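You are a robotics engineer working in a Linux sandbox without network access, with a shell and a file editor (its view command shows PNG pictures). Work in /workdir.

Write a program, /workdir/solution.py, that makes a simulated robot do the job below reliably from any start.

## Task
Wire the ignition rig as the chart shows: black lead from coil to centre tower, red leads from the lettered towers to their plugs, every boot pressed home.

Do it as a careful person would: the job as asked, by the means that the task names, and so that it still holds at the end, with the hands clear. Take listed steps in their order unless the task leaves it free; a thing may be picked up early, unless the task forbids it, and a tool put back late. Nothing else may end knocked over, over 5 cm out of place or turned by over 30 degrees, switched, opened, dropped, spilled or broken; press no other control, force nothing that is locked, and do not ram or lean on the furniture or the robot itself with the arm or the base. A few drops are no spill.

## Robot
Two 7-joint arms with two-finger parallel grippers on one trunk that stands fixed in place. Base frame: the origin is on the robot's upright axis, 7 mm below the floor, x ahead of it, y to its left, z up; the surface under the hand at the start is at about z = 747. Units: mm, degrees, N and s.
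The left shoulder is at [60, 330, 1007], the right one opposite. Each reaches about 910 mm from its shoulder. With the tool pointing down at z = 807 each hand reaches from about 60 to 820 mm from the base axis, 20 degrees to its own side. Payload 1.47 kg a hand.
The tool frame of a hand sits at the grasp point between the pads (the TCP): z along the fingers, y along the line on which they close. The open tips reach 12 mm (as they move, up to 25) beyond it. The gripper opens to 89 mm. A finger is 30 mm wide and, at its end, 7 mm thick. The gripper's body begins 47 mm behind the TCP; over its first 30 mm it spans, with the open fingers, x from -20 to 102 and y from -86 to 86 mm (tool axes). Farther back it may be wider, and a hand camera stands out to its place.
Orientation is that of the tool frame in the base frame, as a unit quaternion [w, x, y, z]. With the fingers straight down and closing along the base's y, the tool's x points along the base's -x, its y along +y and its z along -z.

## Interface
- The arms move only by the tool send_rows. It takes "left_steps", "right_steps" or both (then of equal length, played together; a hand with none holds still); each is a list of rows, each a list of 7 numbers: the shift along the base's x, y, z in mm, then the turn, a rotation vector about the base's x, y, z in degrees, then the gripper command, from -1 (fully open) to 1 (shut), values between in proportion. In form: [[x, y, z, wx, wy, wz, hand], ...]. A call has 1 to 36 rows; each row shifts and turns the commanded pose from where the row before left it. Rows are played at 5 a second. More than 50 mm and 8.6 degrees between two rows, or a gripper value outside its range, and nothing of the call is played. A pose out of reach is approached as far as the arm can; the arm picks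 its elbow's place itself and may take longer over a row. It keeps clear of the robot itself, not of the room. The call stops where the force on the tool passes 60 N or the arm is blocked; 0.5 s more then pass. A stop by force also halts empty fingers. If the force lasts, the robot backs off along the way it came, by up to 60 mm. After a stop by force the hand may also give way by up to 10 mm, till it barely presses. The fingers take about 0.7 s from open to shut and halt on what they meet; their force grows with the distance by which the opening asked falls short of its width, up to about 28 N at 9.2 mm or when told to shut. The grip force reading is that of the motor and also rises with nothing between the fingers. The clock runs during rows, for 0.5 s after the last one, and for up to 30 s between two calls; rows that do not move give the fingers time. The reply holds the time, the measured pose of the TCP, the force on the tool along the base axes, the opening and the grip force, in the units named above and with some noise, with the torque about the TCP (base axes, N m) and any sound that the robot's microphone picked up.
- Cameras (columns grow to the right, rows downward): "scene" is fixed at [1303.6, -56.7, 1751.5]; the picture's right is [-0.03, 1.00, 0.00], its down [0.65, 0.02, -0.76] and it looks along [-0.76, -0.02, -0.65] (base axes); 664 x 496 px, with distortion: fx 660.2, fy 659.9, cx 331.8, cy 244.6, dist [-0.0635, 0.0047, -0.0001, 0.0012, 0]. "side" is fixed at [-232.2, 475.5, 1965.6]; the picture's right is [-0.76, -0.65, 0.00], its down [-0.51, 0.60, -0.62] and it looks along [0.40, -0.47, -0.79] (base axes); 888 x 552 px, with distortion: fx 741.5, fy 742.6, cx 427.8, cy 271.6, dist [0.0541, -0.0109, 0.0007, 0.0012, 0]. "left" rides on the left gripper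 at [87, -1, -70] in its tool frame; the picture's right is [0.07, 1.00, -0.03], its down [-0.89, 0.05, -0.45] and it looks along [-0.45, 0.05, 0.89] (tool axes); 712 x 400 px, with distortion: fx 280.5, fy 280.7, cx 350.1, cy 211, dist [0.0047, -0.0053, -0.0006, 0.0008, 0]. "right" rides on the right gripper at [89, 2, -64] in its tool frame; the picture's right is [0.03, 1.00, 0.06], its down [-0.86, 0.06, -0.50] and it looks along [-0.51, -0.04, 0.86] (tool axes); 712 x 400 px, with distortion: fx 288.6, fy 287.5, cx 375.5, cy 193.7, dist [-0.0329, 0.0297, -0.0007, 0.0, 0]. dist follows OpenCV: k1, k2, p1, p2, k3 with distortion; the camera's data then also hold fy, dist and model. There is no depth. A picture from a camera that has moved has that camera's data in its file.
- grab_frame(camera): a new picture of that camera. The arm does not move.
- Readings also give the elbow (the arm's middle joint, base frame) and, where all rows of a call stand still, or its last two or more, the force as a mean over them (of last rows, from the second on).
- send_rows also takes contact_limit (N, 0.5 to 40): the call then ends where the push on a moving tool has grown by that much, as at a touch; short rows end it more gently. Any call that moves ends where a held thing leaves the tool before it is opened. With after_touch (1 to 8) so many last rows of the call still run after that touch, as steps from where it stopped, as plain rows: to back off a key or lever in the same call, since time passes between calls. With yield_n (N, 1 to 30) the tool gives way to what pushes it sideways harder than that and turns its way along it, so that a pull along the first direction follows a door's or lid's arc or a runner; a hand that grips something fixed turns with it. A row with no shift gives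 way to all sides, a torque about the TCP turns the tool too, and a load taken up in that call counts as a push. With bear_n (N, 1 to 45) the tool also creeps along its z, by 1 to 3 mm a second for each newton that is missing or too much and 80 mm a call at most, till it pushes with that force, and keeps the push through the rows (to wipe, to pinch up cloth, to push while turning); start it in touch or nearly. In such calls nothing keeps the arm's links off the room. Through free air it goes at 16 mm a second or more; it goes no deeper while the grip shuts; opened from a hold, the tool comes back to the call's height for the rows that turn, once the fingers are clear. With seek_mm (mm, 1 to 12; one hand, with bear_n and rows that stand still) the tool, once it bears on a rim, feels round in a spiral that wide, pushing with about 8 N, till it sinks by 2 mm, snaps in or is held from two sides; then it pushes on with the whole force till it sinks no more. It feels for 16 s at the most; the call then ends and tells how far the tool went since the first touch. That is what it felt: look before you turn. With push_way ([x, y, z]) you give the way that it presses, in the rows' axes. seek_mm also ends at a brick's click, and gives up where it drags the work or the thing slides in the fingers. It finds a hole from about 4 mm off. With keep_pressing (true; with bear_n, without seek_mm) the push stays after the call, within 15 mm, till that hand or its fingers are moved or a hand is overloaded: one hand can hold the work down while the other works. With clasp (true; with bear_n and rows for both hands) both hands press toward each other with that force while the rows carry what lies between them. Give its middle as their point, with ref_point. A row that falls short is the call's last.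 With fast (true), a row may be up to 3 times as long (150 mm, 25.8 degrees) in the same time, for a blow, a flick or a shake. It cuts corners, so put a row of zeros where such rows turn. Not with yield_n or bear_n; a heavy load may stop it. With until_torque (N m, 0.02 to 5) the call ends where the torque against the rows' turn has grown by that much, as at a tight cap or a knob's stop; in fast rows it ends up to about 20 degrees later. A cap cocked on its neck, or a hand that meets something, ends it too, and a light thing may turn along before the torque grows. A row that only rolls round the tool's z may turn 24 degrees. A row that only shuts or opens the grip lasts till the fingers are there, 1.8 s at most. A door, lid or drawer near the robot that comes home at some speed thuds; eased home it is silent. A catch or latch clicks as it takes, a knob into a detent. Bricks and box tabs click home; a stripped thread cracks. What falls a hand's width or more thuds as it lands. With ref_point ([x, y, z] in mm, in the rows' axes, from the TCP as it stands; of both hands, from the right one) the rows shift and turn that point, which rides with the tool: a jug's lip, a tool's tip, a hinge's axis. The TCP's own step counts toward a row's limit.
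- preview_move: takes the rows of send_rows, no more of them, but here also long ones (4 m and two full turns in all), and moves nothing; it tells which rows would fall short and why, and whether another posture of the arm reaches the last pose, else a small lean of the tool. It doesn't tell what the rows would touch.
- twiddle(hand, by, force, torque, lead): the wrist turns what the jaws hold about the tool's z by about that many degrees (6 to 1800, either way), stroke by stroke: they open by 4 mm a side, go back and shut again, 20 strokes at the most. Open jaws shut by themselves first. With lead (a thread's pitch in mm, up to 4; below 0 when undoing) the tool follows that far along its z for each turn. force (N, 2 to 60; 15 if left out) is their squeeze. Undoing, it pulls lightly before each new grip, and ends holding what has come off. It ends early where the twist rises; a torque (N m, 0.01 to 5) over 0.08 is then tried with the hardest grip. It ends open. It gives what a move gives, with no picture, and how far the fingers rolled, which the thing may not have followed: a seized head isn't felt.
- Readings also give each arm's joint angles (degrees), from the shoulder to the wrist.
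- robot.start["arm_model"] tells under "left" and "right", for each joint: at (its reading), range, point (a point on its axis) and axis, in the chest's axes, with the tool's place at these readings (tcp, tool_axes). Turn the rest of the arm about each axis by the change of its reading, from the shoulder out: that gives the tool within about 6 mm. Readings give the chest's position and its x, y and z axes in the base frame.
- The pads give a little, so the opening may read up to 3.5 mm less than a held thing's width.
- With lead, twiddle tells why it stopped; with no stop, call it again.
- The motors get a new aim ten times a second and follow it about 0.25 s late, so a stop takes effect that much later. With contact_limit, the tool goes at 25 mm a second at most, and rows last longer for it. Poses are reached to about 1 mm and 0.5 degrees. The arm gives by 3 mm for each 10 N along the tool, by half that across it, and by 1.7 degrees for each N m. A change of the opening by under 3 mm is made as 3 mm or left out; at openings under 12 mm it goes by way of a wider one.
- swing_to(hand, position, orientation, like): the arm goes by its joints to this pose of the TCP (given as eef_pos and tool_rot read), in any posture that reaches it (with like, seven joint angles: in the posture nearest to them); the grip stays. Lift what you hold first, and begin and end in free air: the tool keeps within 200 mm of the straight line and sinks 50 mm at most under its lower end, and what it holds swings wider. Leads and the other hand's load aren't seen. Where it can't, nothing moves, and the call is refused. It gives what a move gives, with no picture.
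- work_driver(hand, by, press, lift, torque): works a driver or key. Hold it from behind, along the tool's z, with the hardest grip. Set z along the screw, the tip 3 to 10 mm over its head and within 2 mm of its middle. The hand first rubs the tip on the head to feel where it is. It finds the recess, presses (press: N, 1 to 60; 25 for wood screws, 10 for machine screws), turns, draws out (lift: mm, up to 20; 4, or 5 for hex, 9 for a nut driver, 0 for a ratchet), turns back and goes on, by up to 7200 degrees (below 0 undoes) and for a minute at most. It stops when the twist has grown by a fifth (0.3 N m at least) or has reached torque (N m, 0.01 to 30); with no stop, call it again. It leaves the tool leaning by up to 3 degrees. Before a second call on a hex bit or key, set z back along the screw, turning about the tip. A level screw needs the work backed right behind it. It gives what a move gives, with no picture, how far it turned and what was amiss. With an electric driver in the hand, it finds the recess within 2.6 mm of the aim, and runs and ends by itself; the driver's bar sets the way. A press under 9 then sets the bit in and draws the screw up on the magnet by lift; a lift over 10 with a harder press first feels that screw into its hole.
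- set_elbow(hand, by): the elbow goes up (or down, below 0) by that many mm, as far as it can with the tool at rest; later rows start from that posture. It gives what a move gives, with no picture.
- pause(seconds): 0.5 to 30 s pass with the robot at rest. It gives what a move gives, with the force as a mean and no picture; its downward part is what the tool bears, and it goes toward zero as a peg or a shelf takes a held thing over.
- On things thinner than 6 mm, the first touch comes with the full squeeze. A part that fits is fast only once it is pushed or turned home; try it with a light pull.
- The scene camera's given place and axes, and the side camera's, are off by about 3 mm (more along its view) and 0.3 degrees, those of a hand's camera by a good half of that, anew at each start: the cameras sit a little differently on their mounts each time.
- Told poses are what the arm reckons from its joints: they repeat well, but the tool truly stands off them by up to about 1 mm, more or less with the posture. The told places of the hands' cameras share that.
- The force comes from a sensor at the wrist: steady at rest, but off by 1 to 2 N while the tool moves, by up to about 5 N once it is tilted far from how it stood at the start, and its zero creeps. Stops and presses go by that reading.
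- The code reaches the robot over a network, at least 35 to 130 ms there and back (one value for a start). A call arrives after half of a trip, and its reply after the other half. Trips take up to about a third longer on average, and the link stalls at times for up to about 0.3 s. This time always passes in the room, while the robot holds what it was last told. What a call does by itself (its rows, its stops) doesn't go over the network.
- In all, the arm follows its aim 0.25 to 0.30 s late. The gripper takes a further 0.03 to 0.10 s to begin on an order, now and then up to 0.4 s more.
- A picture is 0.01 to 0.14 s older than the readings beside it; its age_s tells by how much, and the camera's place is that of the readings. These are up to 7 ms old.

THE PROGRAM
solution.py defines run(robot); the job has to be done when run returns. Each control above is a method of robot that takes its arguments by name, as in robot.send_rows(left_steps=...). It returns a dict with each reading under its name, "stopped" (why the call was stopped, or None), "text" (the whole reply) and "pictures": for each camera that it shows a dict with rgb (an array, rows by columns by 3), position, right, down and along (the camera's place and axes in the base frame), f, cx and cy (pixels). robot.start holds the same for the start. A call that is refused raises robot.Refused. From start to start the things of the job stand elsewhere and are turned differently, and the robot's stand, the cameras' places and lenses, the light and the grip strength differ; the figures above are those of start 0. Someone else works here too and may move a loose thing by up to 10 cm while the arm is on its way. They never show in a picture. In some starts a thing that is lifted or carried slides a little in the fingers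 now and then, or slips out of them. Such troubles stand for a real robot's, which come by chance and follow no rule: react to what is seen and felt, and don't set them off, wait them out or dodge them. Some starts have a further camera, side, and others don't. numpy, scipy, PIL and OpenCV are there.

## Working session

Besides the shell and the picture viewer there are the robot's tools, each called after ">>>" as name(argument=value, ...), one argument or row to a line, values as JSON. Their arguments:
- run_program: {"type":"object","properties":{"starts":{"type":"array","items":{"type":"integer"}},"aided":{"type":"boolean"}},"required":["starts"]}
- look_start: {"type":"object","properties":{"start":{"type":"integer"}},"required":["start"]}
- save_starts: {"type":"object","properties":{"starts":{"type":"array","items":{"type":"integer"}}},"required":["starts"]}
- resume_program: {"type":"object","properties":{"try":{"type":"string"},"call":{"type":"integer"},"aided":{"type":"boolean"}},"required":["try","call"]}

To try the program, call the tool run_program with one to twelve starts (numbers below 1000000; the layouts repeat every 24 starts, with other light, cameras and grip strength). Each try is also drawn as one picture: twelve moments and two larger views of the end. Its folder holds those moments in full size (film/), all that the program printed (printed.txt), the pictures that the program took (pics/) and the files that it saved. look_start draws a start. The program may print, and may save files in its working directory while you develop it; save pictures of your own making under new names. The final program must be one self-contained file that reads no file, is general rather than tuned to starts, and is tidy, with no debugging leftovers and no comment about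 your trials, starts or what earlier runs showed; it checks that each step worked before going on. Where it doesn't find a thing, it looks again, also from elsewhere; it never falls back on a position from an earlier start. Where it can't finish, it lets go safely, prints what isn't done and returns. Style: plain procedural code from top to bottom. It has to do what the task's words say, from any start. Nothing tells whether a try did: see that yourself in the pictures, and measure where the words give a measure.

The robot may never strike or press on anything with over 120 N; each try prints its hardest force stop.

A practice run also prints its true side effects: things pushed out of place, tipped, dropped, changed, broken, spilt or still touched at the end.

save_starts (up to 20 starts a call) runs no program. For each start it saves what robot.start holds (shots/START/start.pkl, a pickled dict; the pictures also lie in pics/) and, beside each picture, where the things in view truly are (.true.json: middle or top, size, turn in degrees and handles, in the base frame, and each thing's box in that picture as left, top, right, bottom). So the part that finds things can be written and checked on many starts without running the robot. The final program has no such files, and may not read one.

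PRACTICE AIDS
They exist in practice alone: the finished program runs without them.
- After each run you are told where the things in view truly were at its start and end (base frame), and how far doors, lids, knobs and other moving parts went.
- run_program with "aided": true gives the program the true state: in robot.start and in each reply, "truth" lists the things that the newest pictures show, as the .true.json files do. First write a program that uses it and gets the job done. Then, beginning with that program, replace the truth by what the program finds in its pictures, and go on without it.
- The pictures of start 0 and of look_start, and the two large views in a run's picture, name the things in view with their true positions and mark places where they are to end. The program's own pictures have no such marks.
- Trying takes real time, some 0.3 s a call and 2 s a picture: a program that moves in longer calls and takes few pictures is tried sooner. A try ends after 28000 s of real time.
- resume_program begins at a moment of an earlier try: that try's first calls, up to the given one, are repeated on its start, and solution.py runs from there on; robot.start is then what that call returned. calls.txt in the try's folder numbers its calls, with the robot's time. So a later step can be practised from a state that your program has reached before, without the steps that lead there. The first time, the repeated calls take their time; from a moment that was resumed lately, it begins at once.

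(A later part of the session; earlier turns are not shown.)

```bash
cd /workdir; sed -n 480,930p solution.py
```

```text
        return np.concatenate([project(view, from_rig(places[indices], values[:4])) - pixels
                               for view, (indices, pixels) in zip(seated(values), sightings)])

    for reach in (10, 5, 3):
        sightings = [sight_marks(view, values[:4], reach) for view in seated(values)]
        values = least_squares(lambda x: np.r_[misses(x).ravel(), x[4:] / spread], values, loss="soft_l1").x
    return values[:4], dict(zip(HANDS, values[4:].reshape(2, 6))), int(np.sum(norm(misses(values)) < 2))


# ---------------------------------------------------------------- reading the chart

def find_red_line(view):
    """Start and end of the chart's line of red text, found by the pattern of its words."""
    red, green, _ = np.moveaxis(cv2.GaussianBlur(view["rgb"].astype(np.float32), (0, 0), 1.2), -1, 0)
    ink = np.minimum(cv2.morphologyEx((red - green) / (red + green + 10), cv2.MORPH_TOPHAT, np.ones((25, 25))), 0.2)
    plane = grid(range(-130, 150, 2), range(460, -460, -2), [CHART_LINE_HEIGHT])[:, :, 0]
    best = (-np.inf, None)
    for yaw in range(-25, 26):
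        points = plane @ turn(yaw * UP).T + (160, -200, 0)
        rows = cv2.blur(resample(ink, project(view, from_rig(points))) * (points[..., 0] > 70), (1, 5))
        for length in range(325, 445, 4):
            words = np.searchsorted(np.ravel(CHART_WORDS), 50 + 100 * np.arange(-240, 241, 2) / length) % 2
            match = cv2.filter2D(rows, -1, (words - np.convolve(words, np.ones(17) / 17, "same"))[None])
            if match.max() > best[0]:
                half = length / 2 * turn(yaw * UP)[:, 1]
                best = (match.max(), points.reshape(-1, 3)[match.argmax()] + [half, -half])
    return from_rig(best[1])


def numeral_template(stroke):
    image = np.full((136, 88), 255, np.uint8)
    cv2.polylines(image, [np.int32(np.multiply(stroke, (5.3, 9)) + (17, 23))], False, 0, 17)
    return cv2.GaussianBlur(image.astype(np.float32), (0, 0), 7)[::4, ::4]


def match_numbers(view):
    """For each tower's number on the chart, how like each numeral it looks."""
    start, end = find_red_line(view)
    onward, image = unit(end - start), paleness(view)
    window = grid(range(-26, 27), range(-18, 19)) @ [turn(-CHART_LEAN * onward) @ UP, onward] * norm(end - start) / 620
    numbers = [resample(image, project(view, start + place / 100 * (end - start) + window)) for place in CHART_NUMBERS]
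    return np.array([[cv2.matchTemplate(number, numeral_template(stroke), cv2.TM_CCOEFF_NORMED).max()
                      for stroke in NUMERALS] for number in numbers])


# ---------------------------------------------------------------- finding boots and cables

def hidden_by_rig(view):
    mask, rim = view["hidden"].copy(), turn(np.arange(0, 360, 20)[:, None] * UP)[:, 0]
    drums = [np.vstack([rim * radius + (0, v, z) for radius, z in levels])
             for v, levels in ((0, ((44, 10), (52, 55), (52, 95), (40, 122))), (125, ((30, 10), (30, 104))))]
    blocks = [grid((12, 50), (-95, -320), (6, 90))]
    blocks += [grid((-20, 15), (-9, 9), (-9, 9)) + TERMINALS[name] for name in state["wired"] if name.isdigit()]
    for body in drums + blocks:
        fill_hull(mask, view, from_rig(body.reshape(-1, 3)), 1)
    return mask


def shaded(view):
    """The view with, for each colour of lead, an image of how lead-like and whether visible its pixels are."""
    rgb = cv2.GaussianBlur(view["rgb"].astype(np.float32), (0, 0), 0.7)
    seen = 1 - hidden_by_rig(view).astype(np.float32)
    red, green, blue = np.moveaxis(rgb, -1, 0)
    cues = np.dstack([(red - 1.5 * green + 0.5 * blue) / (red + green + 10),
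                      (blue - red) / (red + blue + 10), -np.log(red + 6), seen])
    table = np.r_[grid(range(-330, -80, 10), range(-450, 220, 10), [0]).reshape(-1, 3),
                  grid(range(-330, 150, 10), range(220, 500, 10), [0]).reshape(-1, 3)]
    samples = resample(cues, project(view, from_rig(table))[None])[0]
    samples = samples[samples[:, 3] == 1]
    background = np.median(samples if len(samples) > 30 else cues[::9, ::9].reshape(-1, 4), 0)
    redness, greyness, darkness, _ = np.moveaxis(cues - background, -1, 0)
    return {**view, "red": np.dstack([np.clip((redness - 0.07) / 0.33, 0, 1), seen]),
            "black": np.dstack([np.clip((greyness - 0.03) / 0.2, 0, 0.55) + np.clip(darkness / 3, 0, 0.6), seen])}


def boot_scores(views, colour, boots, lengths, margin):
    """How well the outlines of these boots (mouth, axis) match the pictures, at most 1."""
    along, radius = np.tile(BOOT_PROFILE, 2)
    count = len(along) // 2
    face = np.linspace(-0.7, 0.7, 5)
    outward = np.r_[np.ones(count), -np.ones(count), 0 * face][:, None]
    lateral = np.r_[radius * outward[:-5, 0], face * radius[0]][:, None]
    bulge = np.r_[0 * along, np.sqrt(1 - face ** 2) * radius[0]][:, None]
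    along = np.r_[along, 0 * face][:, None]
    weights = np.r_[np.full(2 * count, 0.36 / count), np.full(5, 0.28 / 5)]
    mouths, axes, lengths = boots[:, :1], boots[:, 1:], np.reshape(lengths, (-1, 1, 1))
    total, share = 0, 0
    for view in views:
        sight = view["position"] - (mouths - 15 * axes)
        reach = np.maximum(margin, 0.7 * norm(sight)[..., None] / view["f"])
        sight = unit(sight)
        side, onward = unit(np.cross(axes, sight)), across(axes, sight)
        facing = abs(np.sum(axes * sight, -1, keepdims=True))
        outline = mouths + lengths * (lateral * side - along * axes + bulge * facing * onward)
        normal = reach * (outward * side + (outward == 0) * onward)
        inner, outer = (resample(view[colour], project(view, outline + sign * normal)) for sign in (-1, 1))
        edges = np.tanh(CONTRAST[colour] * (inner - outer)[..., 0]) - np.maximum(0.4 - inner[..., 0], 0) * 2
        visible = weights * inner[..., 1] * outer[..., 1]
        total, share = total + np.sum(edges * visible, -1), share + visible.sum(-1)
    return total / np.maximum(share + 0.1, min(len(views), 2))


def refine_boots(views, colour, boots, rounds):
    """Fit each boot, above the table, by a shrinking random search; gives the boots, their lengths and scores."""
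    random, trials = np.random.default_rng(0), 60
    lengths = np.full(len(boots), float(BOOT_LENGTH))
    for spread in np.geomspace(2.5, 0.4, rounds):
        noise = random.normal(size=(len(boots), trials, 7)) * spread
        axes = unit(boots[:, None, 1] + noise[..., 3:6] * (0.04, 0.04, 0.08))
        mouths = boots[:, None, 0] + 20 * (axes - boots[:, None, 1]) + noise[..., :3] * (0.7, 0.7, 1.5)
        u, _, z = np.moveaxis(to_rig(mouths), -1, 0)
        mouths[..., 2] += np.maximum(6 - z, 0) * (u > TABLE_EDGE)
        tried, sizes = np.stack([mouths, axes], 2), np.clip(lengths[:, None] + noise[..., 6], 40, 53)
        scores = boot_scores(views, colour, tried.reshape(-1, 2, 3), sizes, max(spread, 0.8)).reshape(-1, trials)
        best = np.arange(len(boots))[:, None], np.argsort(-scores)[:, :8]
        boots, lengths = tried[best].mean(1), sizes[best].mean(1)
        boots[:, 1] = unit(boots[:, 1])
    return boots, lengths, boot_scores(views, colour, boots, lengths, 2.0)


def distinct(boots, scores, stations, most):
    """Indices of the best boots, without those that meet a better one at these distances from the mouth."""
    marks = boots[:, :1] - np.array(stations)[:, None] * boots[:, 1:]
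    kept, rest = [], np.argsort(-scores)
    while len(rest) and len(kept) < most:
        kept.append(rest[0])
        rest = rest[norm(marks[rest, None] - marks[rest[0], :, None]).min((1, 2)) > 9]
    return kept


def boot_template(yaw, pitch):
    place = grid(*[np.arange(-40, 41, pitch)] * 2) @ turn(yaw * UP)[:2, :2]
    along = (20 - place[..., 0]) / BOOT_LENGTH
    outside = np.maximum(abs(place[..., 1]) - BOOT_LENGTH * np.interp(along, *BOOT_PROFILE), place[..., 0] - 20)
    inner, outer = (np.exp(-((outside - offset) / 2.5) ** 2) * (along < 1.2) for offset in (-2.5, 3))
    return (inner / inner.sum() - outer / outer.sum()).astype(np.float32)


def boot_guesses(view, colour, low, high, most):
    """Boots that one picture suggests between these corners of the rig's frame."""
    pitch, yaws, guesses = 2.0, np.arange(0, 360, 15), []
    templates = [boot_template(yaw, pitch) for yaw in yaws]
    us, vs = np.arange(low[0], high[0], pitch), np.arange(low[1], high[1], pitch)
    for height in np.arange(low[2] + 15, high[2], 50):
        points = from_rig(grid(us, vs, [height])[:, :, 0])
        image, seen = cv2.split(resample(view[colour], project(view, points)))
        matches = np.array([cv2.filter2D(image, -1, template) for template in templates])
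        match = matches.max(0) * seen
        peaks = np.flatnonzero((match == cv2.dilate(match, np.ones((7, 7)))) & (match > 0.1))
        for peak in peaks[np.argsort(-match.flat[peaks])[:most]]:
            point, fits = points.reshape(-1, 3)[peak], matches.reshape(len(yaws), -1)[:, peak]
            ray = (view["position"] - point) / (view["position"] - point)[2]
            flat = rig_direction(yaws[fits.argmax()])
            axes = unit([sign * flat + slope * ray for sign in (1, -1) for slope in (0, -0.5, -1.2)])
            guesses += [np.stack([point + rise * ray + 20 * axes, axes], 1) for rise in range(-21, 25, 7)]
    return guesses


def find_boots(views, colour, low, high, most):
    """The free boots seen between these corners of the rig's frame, best first, and their scores."""
    guesses = sum((boot_guesses(view, colour, low, high, most) for view in views), [])
    if not guesses:
        return np.zeros((0, 2, 3)), np.zeros(0)
    boots = np.concatenate(guesses)
    scores = np.concatenate([boot_scores(views, colour, part, BOOT_LENGTH, 2.5) for part in np.array_split(boots, 10)])
    for count in (3 * most, most):
        boots, _, scores = refine_boots(views, colour, boots[distinct(boots, scores, [10], count)], 10)
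    for mouth, axis in map(seat_of, state["wired"]):
        offsets = boots[:, 0] - 20 * boots[:, 1] - mouth
        scores[norm(offsets - np.clip(offsets @ axis, -75, 0)[:, None] * axis) < 13] = 0
    kept = distinct(boots, scores, [3, 11, 19, 27, 35], most)
    return boots[kept], scores[kept]


def likeness(views, colour, points):
    """How well the views agree that a lead of this colour passes through these points, from 0 to 1."""
    samples = np.array([resample(view[colour], project(view, points)) for view in views])
    miss = np.maximum(1 - samples[..., 0], 0) ** 2 * samples[..., 1]
    return 1 - np.sqrt((miss.sum(0) + 0.03) / (samples[..., 1].sum(0) + 0.15))


def clutter(views):
    """Balls where red leads lie on the table."""
    points = from_rig(grid(range(-380, -40, 3), range(-520, 460, 3), [5])[:, :, 0])
    points = points[likeness(views, "red", points) > 0.62]
    return np.c_[points, np.full(len(points), 2.5)]


def apart_from(balls, boot, beyond):
    """The balls that belong neither to this boot nor to the cable next to it."""
    behind = np.clip((boot[0] - balls[:, :3]) @ boot[1], -50 if beyond else 8, 90)
    offsets = (balls[:, :3] - boot[0] + behind[:, None] * boot[1])[:, :2]
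    return balls[norm(offsets) > np.interp(behind, (8, 12, 35, 50, 90), (15, 11, 11, 7, 12))]


def trace_cable(views, boot, ends, claimed=()):
    """Follow the red cable from a boot by a beam search, keeping off the ways claimed by other leads.

    Gives the cost of the best way to each of the ends, those ways, and the way as far as it is plainly seen.
    """
    count = round(RED_CABLE / TRACE_STEP) + 4
    bends = np.array([(0, 0)] + [(bend * np.cos(a), bend * np.sin(a)) for bend, n in ((0.1, 6), (0.23, 8), (0.42, 8))
                                 for a in np.arange(n) * 2 * np.pi / n])
    tails = ends[:, 0] - BOOT_LENGTH * ends[:, 1]
    ways, headings, costs = (boot[0] - BOOT_LENGTH * boot[1])[None, None], -boot[1:], np.zeros(1)
    best_costs, best_ways, beginnings = np.full(len(ends), 99.0), [ways[0]] * len(ends), {}
    for done in range(1, count + 1):
        side = unit(np.cross(headings, UP + 1e-3))
        headings = unit(headings[:, None] + bends @ np.stack([side, np.cross(headings, side)], 1))
        points = ways[:, -1:] + TRACE_STEP * headings
        trespass = sum(cKDTree(way * (1, 1, 0.2)).query(points * (1, 1, 0.2))[0] < 7 for way in claimed) / 2
        costs = (costs[:, None] + 1 - likeness(views, "red", points) + 4 * norm(bends) ** 2 + trespass).ravel()
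        order = np.argsort(costs)[:14000]
        points, headings = points.reshape(-1, 3), headings.reshape(-1, 3)
        cells = np.floor(np.c_[points[order] / 4, headings[order] / 0.25]) @ (1e10, 1e7, 1e4, 1e2, 1e1, 1)
        order = order[np.sort(np.unique(cells, return_index=True)[1])]
        regions = np.unique(np.floor(points[order] / 8) @ (1e6, 1e3, 1), return_inverse=True)[1]
        grouped = np.argsort(regions, kind="stable")
        rank = np.arange(len(order)) - np.searchsorted(regions[grouped], regions[grouped])
        order = order[np.sort(grouped[rank < 8])][:1200]
        ways = np.concatenate([ways[order // len(bends)], points[order, None]], 1)
        headings, costs = headings[order], costs[order]
        if done < count - 8:
            beginnings[costs[0] - 0.5 * done] = ways[0]
            continue
        gaps = tails[:, None] - ways[:, -1]
        ahead = np.sum(gaps * headings, -1)
        totals = (costs + (norm(gaps - ahead[..., None] * headings) / 5) ** 2 + (ahead / 12) ** 2
                  + 4 * norm(ends[:, 1:] - headings) ** 2 + ((done * TRACE_STEP + ahead - RED_CABLE) / 10) ** 2)
        for end in np.flatnonzero(totals.min(1) < best_costs):
            best_costs[end], best_ways[end] = totals[end].min(), ways[totals[end].argmin()]
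    return best_costs, best_ways, beginnings[min(beginnings)]


def seat_evidence(views, terminal):
    """How plainly every view of the terminal shows a lead all along the place of its boot, from 0 to 1."""
    mouth, axis = seat_of(terminal)
    points, least = mouth - np.arange(10, 50, 5)[None, :, None] * axis, 1
    for view in views:
        pixels = project(view, points)
        cue = cv2.dilate(view["red"] if terminal.isdigit() else view["red"] + view["black"], np.ones((5, 5)))
        least = np.minimum(least, np.where(resample(view["hidden"], pixels, 1), 1, resample(cue, pixels)[..., 0]))
    return least.mean()


# ---------------------------------------------------------------- choosing grips

def seat_of(terminal):
    """The boot (mouth, axis) as it sits when pressed home on this terminal."""
    axis = rig_direction(0) if terminal.isdigit() else -UP
    return np.array([from_rig(TERMINALS[terminal]) + SEAT_DEPTH * axis, axis])


def arch(terminal):
    """Balls round the finished lead that rises from this terminal, taken as a smooth bow."""
    (start, start_axis), (end, end_axis) = seat_of(terminal), seat_of(state["mate"][terminal])
    rise, fall = (125, 125) if COLOUR[terminal] == "black" else (180, 270)
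    t = np.linspace(0, 1, 30)[:, None]
    points = ((1 - t) ** 2 * ((1 + 2 * t) * (start - BOOT_LENGTH * start_axis) - 3 * t * rise * start_axis)
              + t ** 2 * ((3 - 2 * t) * (end - BOOT_LENGTH * end_axis) - 3 * (1 - t) * fall * end_axis))
    return np.c_[points, 5 + rise / 2 * t * (1 - t)]


def obstacles(hand, arches=True):
    """Balls round what this hand must not touch."""
    shoulder = state["chest"] + state["model"][hand]["point"][0]
    parts = [rig_balls(), arm_balls(OTHER[hand]) + (0, 0, 0, 10), rod(shoulder - 270 * UP, shoulder, 95)]
    for name in state["wired"]:
        mouth, axis = seat_of(name)
        parts += [rod(mouth - 7 * axis, mouth - 32 * axis, 9.5), rod(mouth - 40 * axis, mouth - 92 * axis, 5)]
        if arches and name in ("coil", *CAP_LABELS) and state["mate"][name] in state["wired"]:
            parts.append(arch(name))
    return np.vstack(parts)


def holding_pose(boot, sides, lean):
    """Tool poses that hold a boot, coming from these sides, with this angle between fingers and boot."""
    (mouth, axis), cos, sin = boot, np.cos(np.radians(lean)), np.sin(np.radians(lean))
    x, z = axis * sin - sides * cos, axis * cos + sides * sin
    corner = mouth - axis * (30 * sin + 1) + 7 * sides
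    return corner + 15 * x - 25 * z, np.stack([x, np.cross(z, x), z], -1)


def run_up(terminal, sides):
    """Where the straight way to a terminal begins, from the seat; without a terminal, the way to a boot."""
    if terminal is None:
        return -35 * sides
    length = 50 if terminal.isdigit() else 80 if terminal in CAP_LABELS else 0
    return -(SEAT_DEPTH + 24) * seat_of(terminal)[1] - length * sides


def holds(hand, boot, lean, loose, terminal=None):
    """The ways to hold a boot at this lean: their sides, joint angles and costs."""
    first = across(-UP if abs(boot[1][2]) < 0.99 else rig_direction(0), boot[1])
    rolls = np.arange(-180, 180, 7.5)
    sides = turn(rolls[:, None] * boot[1]) @ first
    positions, axes = holding_pose(boot, sides, lean)
    opening, solid = 22 if terminal else TAKE_OPENING, obstacles(hand, arches=not terminal)
    floor = table_clearance(hand, opening, positions, axes)
    gap = np.minimum(*[clearance(hand, opening, positions - back * axes[..., 2], axes, solid) for back in (0, 25)])
    soft = clearance(hand, opening, positions, axes, loose)
    costs = (np.maximum(12 - gap, 0) / 6) ** 2 + np.maximum(1 - floor, 0) + np.maximum(2 - soft, 0) / 2
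    costs += 0 if terminal else (rolls / 50) ** 2
    free = np.flatnonzero((gap > -3) & (floor > -5))
    index, joints, strain = postures(hand, positions[free], axes[free])
    index = free[index]
    strain += inverse(hand, (positions + run_up(terminal, sides))[index], axes[index], joints)[1] / 4
    links = forward(hand, joints)[2][:, 3:5]
    links = np.concatenate([links, links.mean(1, keepdims=True)], 1)
    room = np.minimum(links[..., 2] - state["rig"][2], np.min(norm(links[:, :, None] - solid[:, :3]) - solid[:, 3], -1))
    good = (room.min(1) > 75) & np.isfinite(strain)
    return sides[index][good], joints[good], (costs[index] + strain)[good]


def swept_angle(hand, starts, ends):
    """How far the tool turns on the way from each of these postures to each of those."""
    way = np.linspace(*np.broadcast_arrays(starts[:, None], ends[None]), 7)
    axes = forward(hand, way.reshape(-1, 7))[1].reshape(way.shape[:3] + (9,))
    return np.degrees(np.arccos(np.clip((np.sum(axes[1:] * axes[:-1], -1) - 1) / 2, -1, 1))).sum(0)


def plan_grips(hands, boot, terminal, loose, extra=0.0, beyond=0):
    """Ways to take this boot, either direct to the terminal or only to lay it aside, each with its cost.

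    With beyond, the "boot" is a piece of cable that far from the lead's end.
    """
    plans, loose = [], apart_from(loose, boot, beyond)
    extra += 9 * sum(norm(boot[0] - tried) < 15 for tried in state["tried"])
    liked = -UP if terminal.isdigit() else rig_direction(APPROACH[terminal])
    leans = {85: 0, 70: 1, 55: 4} if terminal.isdigit() or beyond else {45: 0, 55: 0.5, 68: 2, 85: 99}
    for hand, lean in itertools.product(hands, leans):
        sides, joints, costs = holds(hand, boot, lean, loose)
        if not len(costs):
            continue
        plan = {"hand": hand, "lean": lean, "boot": boot, "terminal": terminal, "loose": loose, "beyond": beyond}
        places, headings, detours = resting_places(plan)
        rest = holding_pose((places[detours.argmin()], headings[detours.argmin()]), -UP, lean)
        aside = costs + (angle(sides, -UP) / 30) ** 2 + np.minimum(inverse(hand, *rest, joints)[1], 12) + extra + 15
        i = aside.argmin()
        plans.append({**plan, "cost": aside[i], "side": sides[i], "joints": joints[i], "direct": False})
        if beyond:
            continue
        end_sides, end_joints, end_costs = holds(hand, seat_of(terminal), lean, loose[:0], terminal)
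        if len(end_costs):
            total = (costs[:, None] + end_costs + (angle(end_sides, liked) / 30) ** 2 + leans[lean] + extra
                     + (swept_angle(hand, joints, end_joints) / 130) ** 2)
            i, j = np.unravel_index(total.argmin(), total.shape)
            plans.append({**plan, "cost": total[i, j], "side": sides[i], "joints": joints[i], "direct": True,
                          "end side": end_sides[j], "end joints": end_joints[j]})
    return plans


def cheapest(plans):
    require(plans, "no lead for it is in sight and in reach")
    return min(plans, key=lambda plan: plan["cost"])


def plan_drags(way, length, terminal, loose):
    """Ways to move a boot that is unseen or hard to reach by its cable, which ends this far along the way."""
    u, _, z = to_rig(way).T
    beyond = length + BOOT_LENGTH - TRACE_STEP * np.arange(len(way))
    handy = np.flatnonzero((u > TABLE_EDGE + 12) & (u < -85) & (z > -10) & (z < 110) & (beyond > 65) & (beyond < 320))
    plans = []
    for index in handy[handy >= 3][::-4][:4]:
        place = np.maximum(way[index] - 4 * UP, (-np.inf, -np.inf, state["rig"][2] + 8))
        piece = np.array([place, unit(way[index] - way[index - 3])])
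        plans += plan_grips(HANDS, piece, terminal, loose, 3 + (beyond[index] / 120) ** 2, beyond[index])
    return plans


def resting_places(plan):
    """Places and headings at which the held part of a lead could lie, and how unhandy each of them is."""
    mate = state["mate"][plan["terminal"]]
    if mate.isdigit() and mate in state["wired"]:
        radii, bends = grid(range(90, 250, 8), np.radians(range(70, 125, 5))).reshape(-1, 2).T
        headings = np.c_[-np.cos(bends), np.sin(bends), 0 * bends]
        straights = RED_CABLE + BOOT_LENGTH - 10 - plan["beyond"] - radii * bends
        places = (TERMINALS[mate] - 35 * AHEAD + radii[:, None] * np.c_[-np.sin(bends), 1 - np.cos(bends), 0 * bends]
                  + straights[:, None] * headings)
        places, headings = places[straights > -30], headings[straights > -30]
    else:
        black = COLOUR[mate] == "black"
        spots = range(240, 340, 15) if black else range(-330 if mate in state["wired"] else -440, -240, 15)
        ends = grid(range(-290, -130, 10), spots, [0]).reshape(-1, 3)
        headings = np.tile(LEFTWARD if black else -LEFTWARD, (len(ends), 1))
        places = ends - plan["beyond"] * headings
    u, v, _ = (places + plan["beyond"] * headings).T
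    astray = abs(u - np.clip(u, TABLE_EDGE + 40 + plan["beyond"] / 2, np.where(v > 260, -70, -120)))
    places = from_rig(places * (1, 1, 0) + 9 * UP)
    return places, headings @ turn(state["rig"][3] * UP).T, astray + norm(places - plan["boot"][0]) / 12


def resting_pose(plan):
    """The tool pose that lays the held lead down nearby, with its boot clear of the other leads."""
    places, headings, detours = resting_places(plan)
    bodies = places[:, None] + (plan["beyond"] - np.arange(0, 61, 10))[:, None] * headings[:, None]
    room = np.minimum(cKDTree(plan["loose"][:, :2]).query(bodies[..., :2])[0].min(1), 40)
    positions, axes = holding_pose((places, headings), -UP, plan["lean"])
    strain = inverse(plan["hand"], positions, axes, np.tile(plan["joints"], (len(axes), 1)))[1]
    best = np.argmin(detours - room + 3 * np.minimum(strain, 100))
    return positions[best], axes[best]


# ---------------------------------------------------------------- taking and seating boots

def close_views(plan):
    """Two pictures of the plan's boot, taken side by side from as near as there is room."""
    hand, (mouth, axis) = plan["hand"], plan["boot"]
    seat, camera_axes = state["camera"][hand]
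    distances, tilts, shifts = grid((195, 225, 260, 300), (0, 15, -15, 30, -30), (0, 30, -30)).reshape(-1, 3).T
    along = unit(plan["side"] - UP)
    down = across(-axis, along)
    right = np.cross(down, along)
    frames = turn(tilts[:, None] * right) @ np.column_stack([right, down, along])
    axes = frames @ camera_axes
    middles = mouth - 22 * axis - distances[:, None] * frames[..., 2] + shifts[:, None] * right - axes @ seat
    costs = distances / 30 + abs(tilts) / 15 + abs(shifts) / 25
    for positions in (middles + 45 * right, middles - 45 * right):
        costs += inverse(hand, positions, axes, np.tile(plan["joints"], (len(axes), 1)))[1] / 2
        gaps = [clearance(hand, 89, positions + rise * UP, axes, obstacles(hand)) for rise in (0, 50, 100)]
        costs += np.maximum(20 - np.min(gaps, 0), 0)
    best = costs.argmin()
    require(costs[best] < 30, "there is no room to look at the boot")
    travel(hand, middles[best] + 45 * right, axes[best], plan["joints"], free_height())
    set_opening(hand, 89)
    first = grab(hand)
    slide(hand, -90 * right, rest=2)
    return [shaded(first), shaded(grab(hand))]


def sight_closely(plan):
    """The plan's boot, measured from close by. A red one has to be where it was, or it may be a neighbour."""
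    views, colour, (mouth, axis) = close_views(plan), COLOUR[plan["terminal"]], plan["boot"]
    middle, reach = to_rig(mouth - 20 * axis), np.array((70, 70, 15 if colour == "red" else 65))
    boots = find_boots(views, colour, middle - reach, middle + reach, 5)[0]
    boots, lengths, scores = refine_boots(views, colour, np.r_[boots, [plan["boot"]]], 60)
    moved, (aside, away) = boots[:, 0] - mouth, (9, 28) if colour == "red" else (70, 70)
    same = (abs(moved @ np.cross(axis, plan["side"])) < aside) & (norm(moved) < away) & (angle(boots[:, 1], axis) < 35)
    best = np.argmax(scores * same)
    require(same[best] and scores[best] > 0.5, "the boot is not where it was seen")
    boot = boots[best]
    u, _, height = to_rig(boot[0] - 15 * boot[1])
    gap = height - 0.185 * lengths[best] - 10 * abs(boot[1, 2])
    if -5 < gap < 2.5 and u > TABLE_EDGE:
        boot[0, 2] -= 0.8 * gap
    return boot


def holding(hand):
    return reading(hand, "grip_width") > 3
```

```bash
cd /workdir; sed -n 930,1364p solution.py
```

```text
def grips_one(plan):
    least, most = (3, 9) if plan["beyond"] else (14, 21)
    return least < reading(plan["hand"], "grip_width") < most


def require_held(hand):
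    require(grips_one(state["held"][hand]), f"the lead has slipped in the {hand} hand")


def lower(hand, position, axes, side):
    """Go gently to this pose; gives how far short of it the fingers stay along their way down."""
    slide_to(hand, position, axes, pace=5, rest=1, contact_limit=12)
    return (position - reading(hand, "eef_pos")) @ side


def part_neighbours(hand, ahead, axes, side):
    """Set the shut fingers down ahead of a boot's mouth and open them there, to push other leads aside."""
    slide(hand, -22 * side)
    set_opening(hand, 0)
    for offset in (0, 7, -7):
        slide_to(hand, ahead + offset * axes[:, 1] - 25 * side, axes)
        if lower(hand, ahead + offset * axes[:, 1], axes, side) < 2:
            slide_to(hand, ahead - side, axes)
            break
    set_opening(hand, 46)
    set_opening(hand, 32)


def let_go(hand):
    set_opening(hand, 40)
    slide(hand, 40 * UP - 30 * tool_pose(hand)[1][:, 2], pace=12)


def take(plan):
    """Grip the plan's boot and lift it, a little backwards so that the cable stays slack."""
    state["tried"].append(plan["boot"][0])
    hand, boot = plan["hand"], plan["boot"] if plan["beyond"] else sight_closely(plan)
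    if norm(boot[0] - plan["boot"][0]) > 15:
        plans = plan_grips([hand], boot, plan["terminal"], plan["loose"])
        plan.update(cheapest([other for other in plans if plan["direct"] or not other["direct"]]))
    side = across(plan["side"], boot[1])
    position, axes = holding_pose(boot, side, plan["lean"])
    opening = TAKE_OPENING + 10 * (to_rig(boot[0] - 20 * boot[1])[2] > 35)
    set_opening(hand, opening)
    travel(hand, position + run_up(None, side), axes, plan["joints"], free_height() if plan["beyond"] else 0)
    lowest = position - min(table_clearance(hand, opening, position[None], axes[None])[0], 0) * UP
    ahead = lowest + 42 * across(boot[1], UP)
    if lower(hand, lowest, axes, side) > 2.5 and not plan["beyond"]:
        if clearance(hand, 46, [ahead], [axes], obstacles(hand))[0] > 3:
            part_neighbours(hand, ahead, axes, side)
            lower(hand, lowest, axes, side)
    set_opening(hand, 0)
    if not grips_one(plan):
        let_go(hand)
        raise RuntimeError("the fingers caught no single lead")
    miss = reading(hand, "eef_pos") - position
    plan["shortfall"], state["held"][hand] = miss @ axes * (1, 0, 1), plan
    slide(hand, -6 * side if plan["beyond"] else run_up(None, side) - 12 * boot[1], pace=10)
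    require_held(hand)
    require(plan["direct"], "the lead has to be laid aside first")
    require(miss @ side > -3.5, "the grip is too shallow to press with")


def snapped():
    return state["heard"].rfind("snap") > state["heard"].rfind("pop")


def find_post(hand, home, axes, side, axis):
    """Set the held boot on the post, trying beside the first aim where only its rim lands on the tip."""
    beside, rim_depth = np.cross(side, axis), -1.5
    for a, b in ((0, 0), (-3.5, 0), (3.5, 0), (0, 3.5), (0, -3.5), (-7, 0), (7, 0), (0, 0)):
        aim = home + a * side + b * beside
        slide_to(hand, aim - (SEAT_DEPTH + 7) * axis, axes, pace=8, rest=1)
        require_held(hand)
        slide_to(hand, aim, axes, pace=2.5, contact_limit=7)
        depth = SEAT_DEPTH + (reading(hand, "eef_pos") - home) @ axis
        if depth > rim_depth + 4 or snapped():
            return True
        rim_depth = min(rim_depth, depth)
        slide(hand, -6 * axis)
    return False


def press_home(hand, home, axes, axis, unloaded):
    """Push in short steps, keeping the boot straight, till it snaps and meets its stop; then ease off."""
    for _ in range(22):
        (position, tool), force = tool_pose(hand), reading(hand, "force") - unloaded
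        if snapped() or -force @ axis > 46 or (position - home) @ axis > 7:
            break
        slide(hand, 2.5 * axis + 0.2 * (force - axis * (force @ axis)), turn_vector(axes @ tool.T), rest=2)
    if snapped():
        slide(hand, 6 * axis, pace=3, rest=2)
    for _ in range(7):
        force = reading(hand, "force") - unloaded
        if norm(force) > 5:
            slide(hand, 0.35 * force, pace=5, rest=2)


def seat_boot(plan):
    hand, terminal, side = plan["hand"], plan["terminal"], plan["end side"]
    axis = seat_of(terminal)[1]
    home, axes = holding_pose(seat_of(terminal), side, plan["lean"])
    home = home + axes @ plan["shortfall"]
    entry, hover = home + run_up(terminal, side), home - (SEAT_DEPTH + 12) * axis
    require_held(hand)
    travel(hand, entry, axes, plan["end joints"], to_rig(entry)[2])
    slide_to(hand, hover, axes, pace=12, rest=2)
    unloaded = reading(hand, "force")
    state["heard"] = state["heard"].replace("snap", "")
    if find_post(hand, home, axes, side, axis):
        press_home(hand, home, axes, axis, unloaded)
    if not snapped():
        for position in (hover, entry):
            slide_to(hand, position, axes, pace=12)
        raise RuntimeError("the boot did not snap home")
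    set_opening(hand, reading(hand, "grip_width") + 7)
    state["wired"][terminal] = state["held"].pop(hand)
    slide(hand, -20 * side - 10 * axes[:, 2], pace=8)
    slide(hand, -30 * side - 70 * axes[:, 2], pace=15)


def hold_ready(plan):
    """Hold the black lead's second boot before the rig, where the cable is slack from either terminal."""
    place = from_rig((-120, 145 if plan["terminal"] == "coil" else -20, 150))
    side = plan.get("end side", across(plan["side"], UP))
    travel(plan["hand"], *holding_pose((place, -UP), side, plan["lean"]), plan.get("end joints", plan["joints"]))


def coax(plan, poses):
    """Lead a held cable through these poses, yielding towards its seated end whenever it pulls."""
    hand, mate = plan["hand"], state["mate"][plan["terminal"]]
    (mouth, axis), slack = seat_of(mate), np.zeros(3)
    for position, axes in poses:
        while slide_to(hand, position + slack, axes, pace=7, contact_limit=7):
            here = reading(hand, "eef_pos")
            if mate not in state["wired"] or norm(position + slack - here) < 12:
                break
            step = 20 * across(mouth - 80 * axis - here, UP)
            slide(hand, step, contact_limit=15)
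            if norm(slack) > 70 or slack @ step < 0:
                return
            slack += step


def carry_aside(plan):
    """Carry the held lead to its resting place; a cable goes high, so that its end clears the table's edge."""
    hand, (position, axes) = plan["hand"], resting_pose(plan)
    here, tool = tool_pose(hand)
    height = to_rig(here)[2]
    top = max(np.clip(50 + 0.7 * plan["beyond"], 80, 200), height)
    rest = position + axes @ plan["shortfall"]
    if plan["beyond"]:
        lifted = here + (top - height) * (UP - 0.55 * across(plan["boot"][1], UP))
        over = position + (top - 30) * (UP - 0.45 * across(axes[:, 0], UP))
        coax(plan, [(lifted, turn(turn_vector(axes @ tool.T) / 3) @ tool), (over, axes), (rest, axes)])
    else:
        travel(hand, position + 40 * UP, axes, plan["joints"], top)
        slide_to(hand, rest, axes, pace=5, contact_limit=7)


def lay_down(hand):
    """Let go of what this hand holds: on the table, or in the air if the black lead's other end is fixed."""
    plan = state["held"].pop(hand)
    fixed = state["held"] or state["mate"][plan["terminal"]] in state["wired"]
    try:
        if holding(hand) and fixed and COLOUR[plan["terminal"]] == "black":
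            hold_ready(plan)
        elif holding(hand):
            carry_aside(plan)
    except (RuntimeError, state["robot"].Refused) as trouble:
        print(f"Laying the lead down: {trouble}.")
    let_go(hand)


def pull_off(plan):
    """Take off again the boot that was seated by this plan, and lay its lead on the table."""
    hand, seat, side = plan["hand"], seat_of(plan["terminal"]), plan["end side"]
    home, axes = holding_pose(seat, side, plan["lean"])
    park(OTHER[hand])
    set_opening(hand, 40)
    travel(hand, home - 50 * side - 30 * axes[:, 2], axes, plan["end joints"], free_height())
    lower(hand, home, axes, side)
    set_opening(hand, 0)
    slide(hand, -30 * seat[1], pace=3, rest=2)
    if "pop" in state["heard"]:
        state["held"][hand] = state["wired"].pop(plan["terminal"])
        slide(hand, 110 * UP)
        lay_down(hand)
    else:
        let_go(hand)


# ---------------------------------------------------------------- the job

def begin(robot):
    start = robot.start
    state.update(robot=robot, reading=start, model=start["arm_model"], chest=np.array(start["chest position"]),
                 heard="", wired={}, held={}, done=False, camera={}, grip=dict.fromkeys(HANDS, -1),
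                 mount=dict.fromkeys(HANDS, np.zeros(6)), rig=np.array([650, 0, 741, 0], float))
    for hand in HANDS:
        picture = robot.grab_frame(camera=hand)["pictures"][hand]
        position, axes = tool_pose(hand)
        state["camera"][hand] = ((picture["position"] - position) @ axes,
                                 np.array([picture[key] for key in ("right", "down", "along")]) @ axes)


def locate_rig(attempt):
    """Find the rig in pictures from above, then measure it and the cameras' seats from close by."""
    table, (x, y) = 741, ((630, 0), (540, 70), (700, -60))[attempt % 3]
    state["rig"] = np.array([650, 0, table, 0], float)
    views = []
    for hand, eye_y in (("left", y + 40), ("right", y - 300), ("right", y - 80)):
        park(OTHER[hand])
        views += look(hand, np.array([x, eye_y, table + 390]), np.array([x - 60, 0.7 * eye_y, table]))
    require(views, "the table can't be seen")
    rig, score = search_rig(views)
    require(score > 0.3, "the rig is not in sight")
    state["rig"] = rig
    for hand in ("right", "left"):
        park(OTHER[hand])
        for eye, target, yaw in (((-20, -200, 300), (10, -170, 70), -40), ((-150, -60, 290), (0, -60, 80), 0),
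                                 ((0, 10, 300), (0, -30, 90), 40), ((-10, -20, 300), (0, -40, 90), -45)):
            views += look(hand, from_rig(eye), from_rig(target), rig[3] + yaw)
    rig, mounts, count = fit_rig(views, rig)
    require(count > 45, "too few of the rig's marks agree")
    state.update(rig=rig, mount=mounts)


def read_chart(attempt):
    park("left")
    v = (-210, -120, -300)[attempt % 3]
    views = look("right", from_rig((-60 + 5 * attempt, v, 290)), from_rig((110, v, 70)), state["rig"][3])
    require(views, "the chart can't be seen")
    matches = match_numbers(views[0])
    towers, numbers = linear_sum_assignment(-matches)
    require(np.all(matches[towers, numbers] > np.maximum(0.7, matches.max(1) - 0.02)), "the chart is not legible")
    pairs = [("coil", "centre")] + [(tower, str(number + 1)) for tower, number in zip("ABCD", numbers)]
    state["mate"] = {a: b for pair in pairs for a, b in (pair, pair[::-1])}


def survey(hand, attempt):
    """Pictures of the rig and the table before it; each attempt takes them from other places."""
    park(OTHER[hand])
    places = [(-150, 130, -150), (-310, 210, -280), (-310, -20, -220), (-310, -170, -310), (-150, -250, -180),
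              (-150, -50, -270)]
    shift, views = (0, 50, -50)[attempt % 3], []
    for u, v, aim in places[::-SIDE[hand]]:
        eye = np.maximum(from_rig((u, v + shift, 400)), (NEAREST_EYE, -np.inf, -np.inf))
        views += look(hand, eye, from_rig((aim, 0.8 * v + shift, 0)), state["rig"][3])
    require(len(views) > 2, "the table can't be seen")
    return [shaded(view) for view in views]


def check_seats(views):
    """Strike off the boots that have come off again; after a pop, less evidence of that is needed."""
    least = 0.72 if "pop" in state["heard"] else 0.5
    loose = [name for name in state["wired"] if seat_evidence(views, name) < least]
    state.update(heard="", wired={name: plan for name, plan in state["wired"].items() if name not in loose})
    require(not loose, f"the boot on {', '.join(loose)} has come off")


def plan_black(hand, views, terminal, low, high):
    """Plans for the black boots seen between these corners; over the rig's dark plate none can be told."""
    boots, scores = find_boots(views, "black", low, high, 12)
    u, v, _ = to_rig(boots[:, 0] - 20 * boots[:, 1]).T
    scores = scores * ((u < -65) | (v > 185))
    plans = []
    for boot, score in zip(boots, scores):
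        if score > max(0.58, scores.max() - 0.2):
            wrong_end = (boot[1] @ rig_direction(90) > 0) != (terminal == "coil")
            plans += plan_grips([hand], boot, terminal, clutter(views), 20 * (scores.max() - score) + 12 * wrong_end)
    return plans


def match_ends(costs):
    """The index of each seated lead's far boot, past the last where it is out of sight, and all their costs."""
    padded = np.c_[costs, np.full((len(costs), len(costs)), 35.0)]
    ends = linear_sum_assignment(padded)[1]
    return ends, padded[:, ends]


def plan_free_end(views, terminal, anchors, boots, costs, ways):
    """Plans for the far end of a lead that is seated at one end, given each such lead's way to each boot.

    A boot that may belong to another lead is only laid aside, and an end out of sight is fetched by its cable.
    """
    own, loose = anchors.index(state["mate"][terminal]), clutter(views)
    ends, matched = match_ends(costs)
    found = ends < len(boots)
    rivals = matched[own] + matched[:, own] - matched[own, own] - matched.diagonal() < 5
    plans = []
    for lost in np.flatnonzero(rivals & ~found):
        claimed = [ways[other][ends[other]] for other in np.flatnonzero(found)]
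        plain = trace_cable(views, seat_of(anchors[lost]), boots, claimed)[2]
        plans += plan_drags(plain, RED_CABLE, state["mate"][anchors[lost]], loose)
    if found[own] and not plans:
        plans = plan_grips(HANDS, boots[ends[own]], terminal, loose)
        plans = [plan for plan in plans if rivals.sum() == 1 or not plan["direct"]]
        if all(plan["cost"] > 18 for plan in plans):
            plans += plan_drags(ways[own][ends[own]], RED_CABLE, terminal, loose)
    return plans


def precedence(way, terminal, loose):
    """A cost that orders unused leads: first those over the edge or before the plugs, then from the rig on.

    A lead that has to be pushed far along bulges outwards, so it waits while another lies near the edge.
    """
    u, v, _ = to_rig(way).T
    overhangs, obstructs = np.any(u < TABLE_EDGE - 5), np.any((u > -95) & (v < -95) & (v > -320))
    exposure = min(np.all(to_rig(loose[:, :3])[:, :2] < (TABLE_EDGE + 45, 100), 1).sum() / 150, 1)
    bulge = (max(TERMINALS[terminal][1] - v.min(), 0) / 70) ** 2
    nearness = np.interp(u.mean() - TABLE_EDGE, (40, 65, 115, 170), (0, 1, 1, 0))
    return exposure * bulge * nearness - u.mean() / 14 - 35 * overhangs - 15 * obstructs


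def plan_unused(views, terminal, boots, doubts, choices):
    """Plans for an unused lead, best by its right end, so that the rest comes to lie before the towers."""
    plans, drags, loose = [], [], clutter(views)
    for index in choices:
        costs, ways, plain = trace_cable(views, boots[index], boots)
        paired = np.min(costs + doubts) + doubts[index] < 28
        way = ways[np.argmin(costs + doubts)] if paired else plain
        if not paired and (len(way) < 25 or doubts[index] > 5):
            continue
        leftward = (boots[index, 0] - way[-1]) @ rig_direction(90) > 0
        extra = doubts[index] + 8 * (not paired) + precedence(np.r_[boots[index, :1], way], terminal, loose)
        plans += plan_grips(HANDS if leftward else ["right"], boots[index], terminal, loose, extra + 30 * leftward)
        drags.append((extra, way, RED_CABLE) if leftward else (extra, way[::-1], TRACE_STEP * (len(way) - 1)))
    for extra, way, length in sorted(drags, key=lambda drag: drag[0]):
        if all(plan["cost"] > extra + 18 for plan in plans):
            plans += [{**plan, "cost": plan["cost"] + extra} for plan in plan_drags(way, length, terminal, loose)]
    return plans


def plan_red(views, terminal):
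    boots, scores = find_boots(views, "red", (-480, -540, -10), (80, 480, 130), 20)
    boots, doubts = boots[scores > 0.46], 30 * np.maximum(0.8 - scores[scores > 0.46], 0)
    anchors = [name for name in state["wired"] if state["mate"][name] not in state["wired"]]
    traces = [trace_cable(views, seat_of(name), boots) for name in anchors]
    costs = np.reshape([trace[0] for trace in traces], (len(anchors), len(boots)))
    if state["mate"][terminal] in anchors:
        return plan_free_end(views, terminal, anchors, boots, costs + doubts, [trace[1] for trace in traces])
    spare = np.all(costs.T > match_ends(costs + doubts)[1].diagonal() + 8, 1)
    return plan_unused(views, terminal, boots, doubts, np.flatnonzero(spare)[:8])


def hold_up(plan, place, axis):
    """Bring the held boot to this place and direction in the rig's frame, with the hand above it."""
    hand, axis = plan["hand"], turn(state["rig"][3] * UP) @ unit(axis)
    position, axes = holding_pose((from_rig(place), axis), across(-UP, axis), plan["lean"])
    _, joints, strain = postures(hand, position[None], axes[None])
    require(len(joints), "the lead can't be held up")
    turning = swept_angle(hand, reading(hand, "joint angles")[None], joints)[0]
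    travel(hand, position, axes, joints[np.argmin(strain + (turning / 70) ** 2)])
    require_held(hand)


def wire_black_lead(views):
    """The short lead is taken at both ends before either is seated: the left hand holds it up for the right."""
    first = cheapest(plan_black("left", views, "coil", (-380, -400, 0), (60, 420, 100)))
    take(first)
    hold_up(first, (-190, 250, 290), (0, 1, -0.3))
    for sway in (0, 0.22, -0.22, 0.4, -0.4):
        hold_up(first, (-200, 140, 145), (-sway, 0.5, -0.87))
        call("pause", seconds=3)
        views = []
        for eye in ((-280, -190, 340), (-140, -190, 340)):
            views += map(shaded, look("right", from_rig(eye), from_rig((-190, -80, 60)), state["rig"][3] - 70))
        plans = plan_black("right", views, "centre", (-330, -220, 0), (-40, 100, 160))
        if plans:
            break
    second = cheapest(plans)
    take(second)
    hold_ready(second)
    seat_boot(first)
    park("left")
    seat_boot(second)


def wire_next(attempt):
    """Look everything over and seat the next boot, if one is missing."""
    terminal = next((name for name in ORDER if name not in state["wired"]), "")
    views = survey("right" if terminal.isdigit() else "left", attempt)
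    check_seats(views)
    if not terminal:
        state["done"] = True
    elif COLOUR[terminal] == "red":
        plan = cheapest(plan_red(views, terminal))
        park(OTHER[plan["hand"]])
        take(plan)
        seat_boot(plan)
    elif state["mate"][terminal] in state["wired"]:
        pull_off(state["wired"][state["mate"][terminal]])
    else:
        wire_black_lead(views)


def persist(step):
    """Try a step till it works, laying down what is held after each failure."""
    state["tried"] = []
    for attempt in range(ATTEMPTS):
        try:
            return step(attempt)
        except (RuntimeError, state["robot"].Refused) as trouble:
            print(f"Looking again: {trouble}.")
            for hand in sorted(reversed(state["held"]), key=holding):
                lay_down(hand)
                withdraw(hand)
    raise RuntimeError("no attempt worked")


def withdraw(hand):
    try:
        park(hand)
    except (RuntimeError, state["robot"].Refused) as trouble:
        print(f"Withdrawing: {trouble}.")


def run(robot):
    begin(robot)
    try:
        persist(locate_rig)
        persist(read_chart)
        for _ in range(2 * len(ORDER)):
            if not state["done"]:
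                persist(wire_next)
    except (RuntimeError, robot.Refused) as trouble:
        print(f"Giving up: {trouble}.")
    for hand in HANDS:
        withdraw(hand)
    missing = [name for name in ORDER if name not in state["wired"]]
    print("Every boot is home." if state["done"] else f"Not done: {', '.join(missing) or 'the last check'}.")
```

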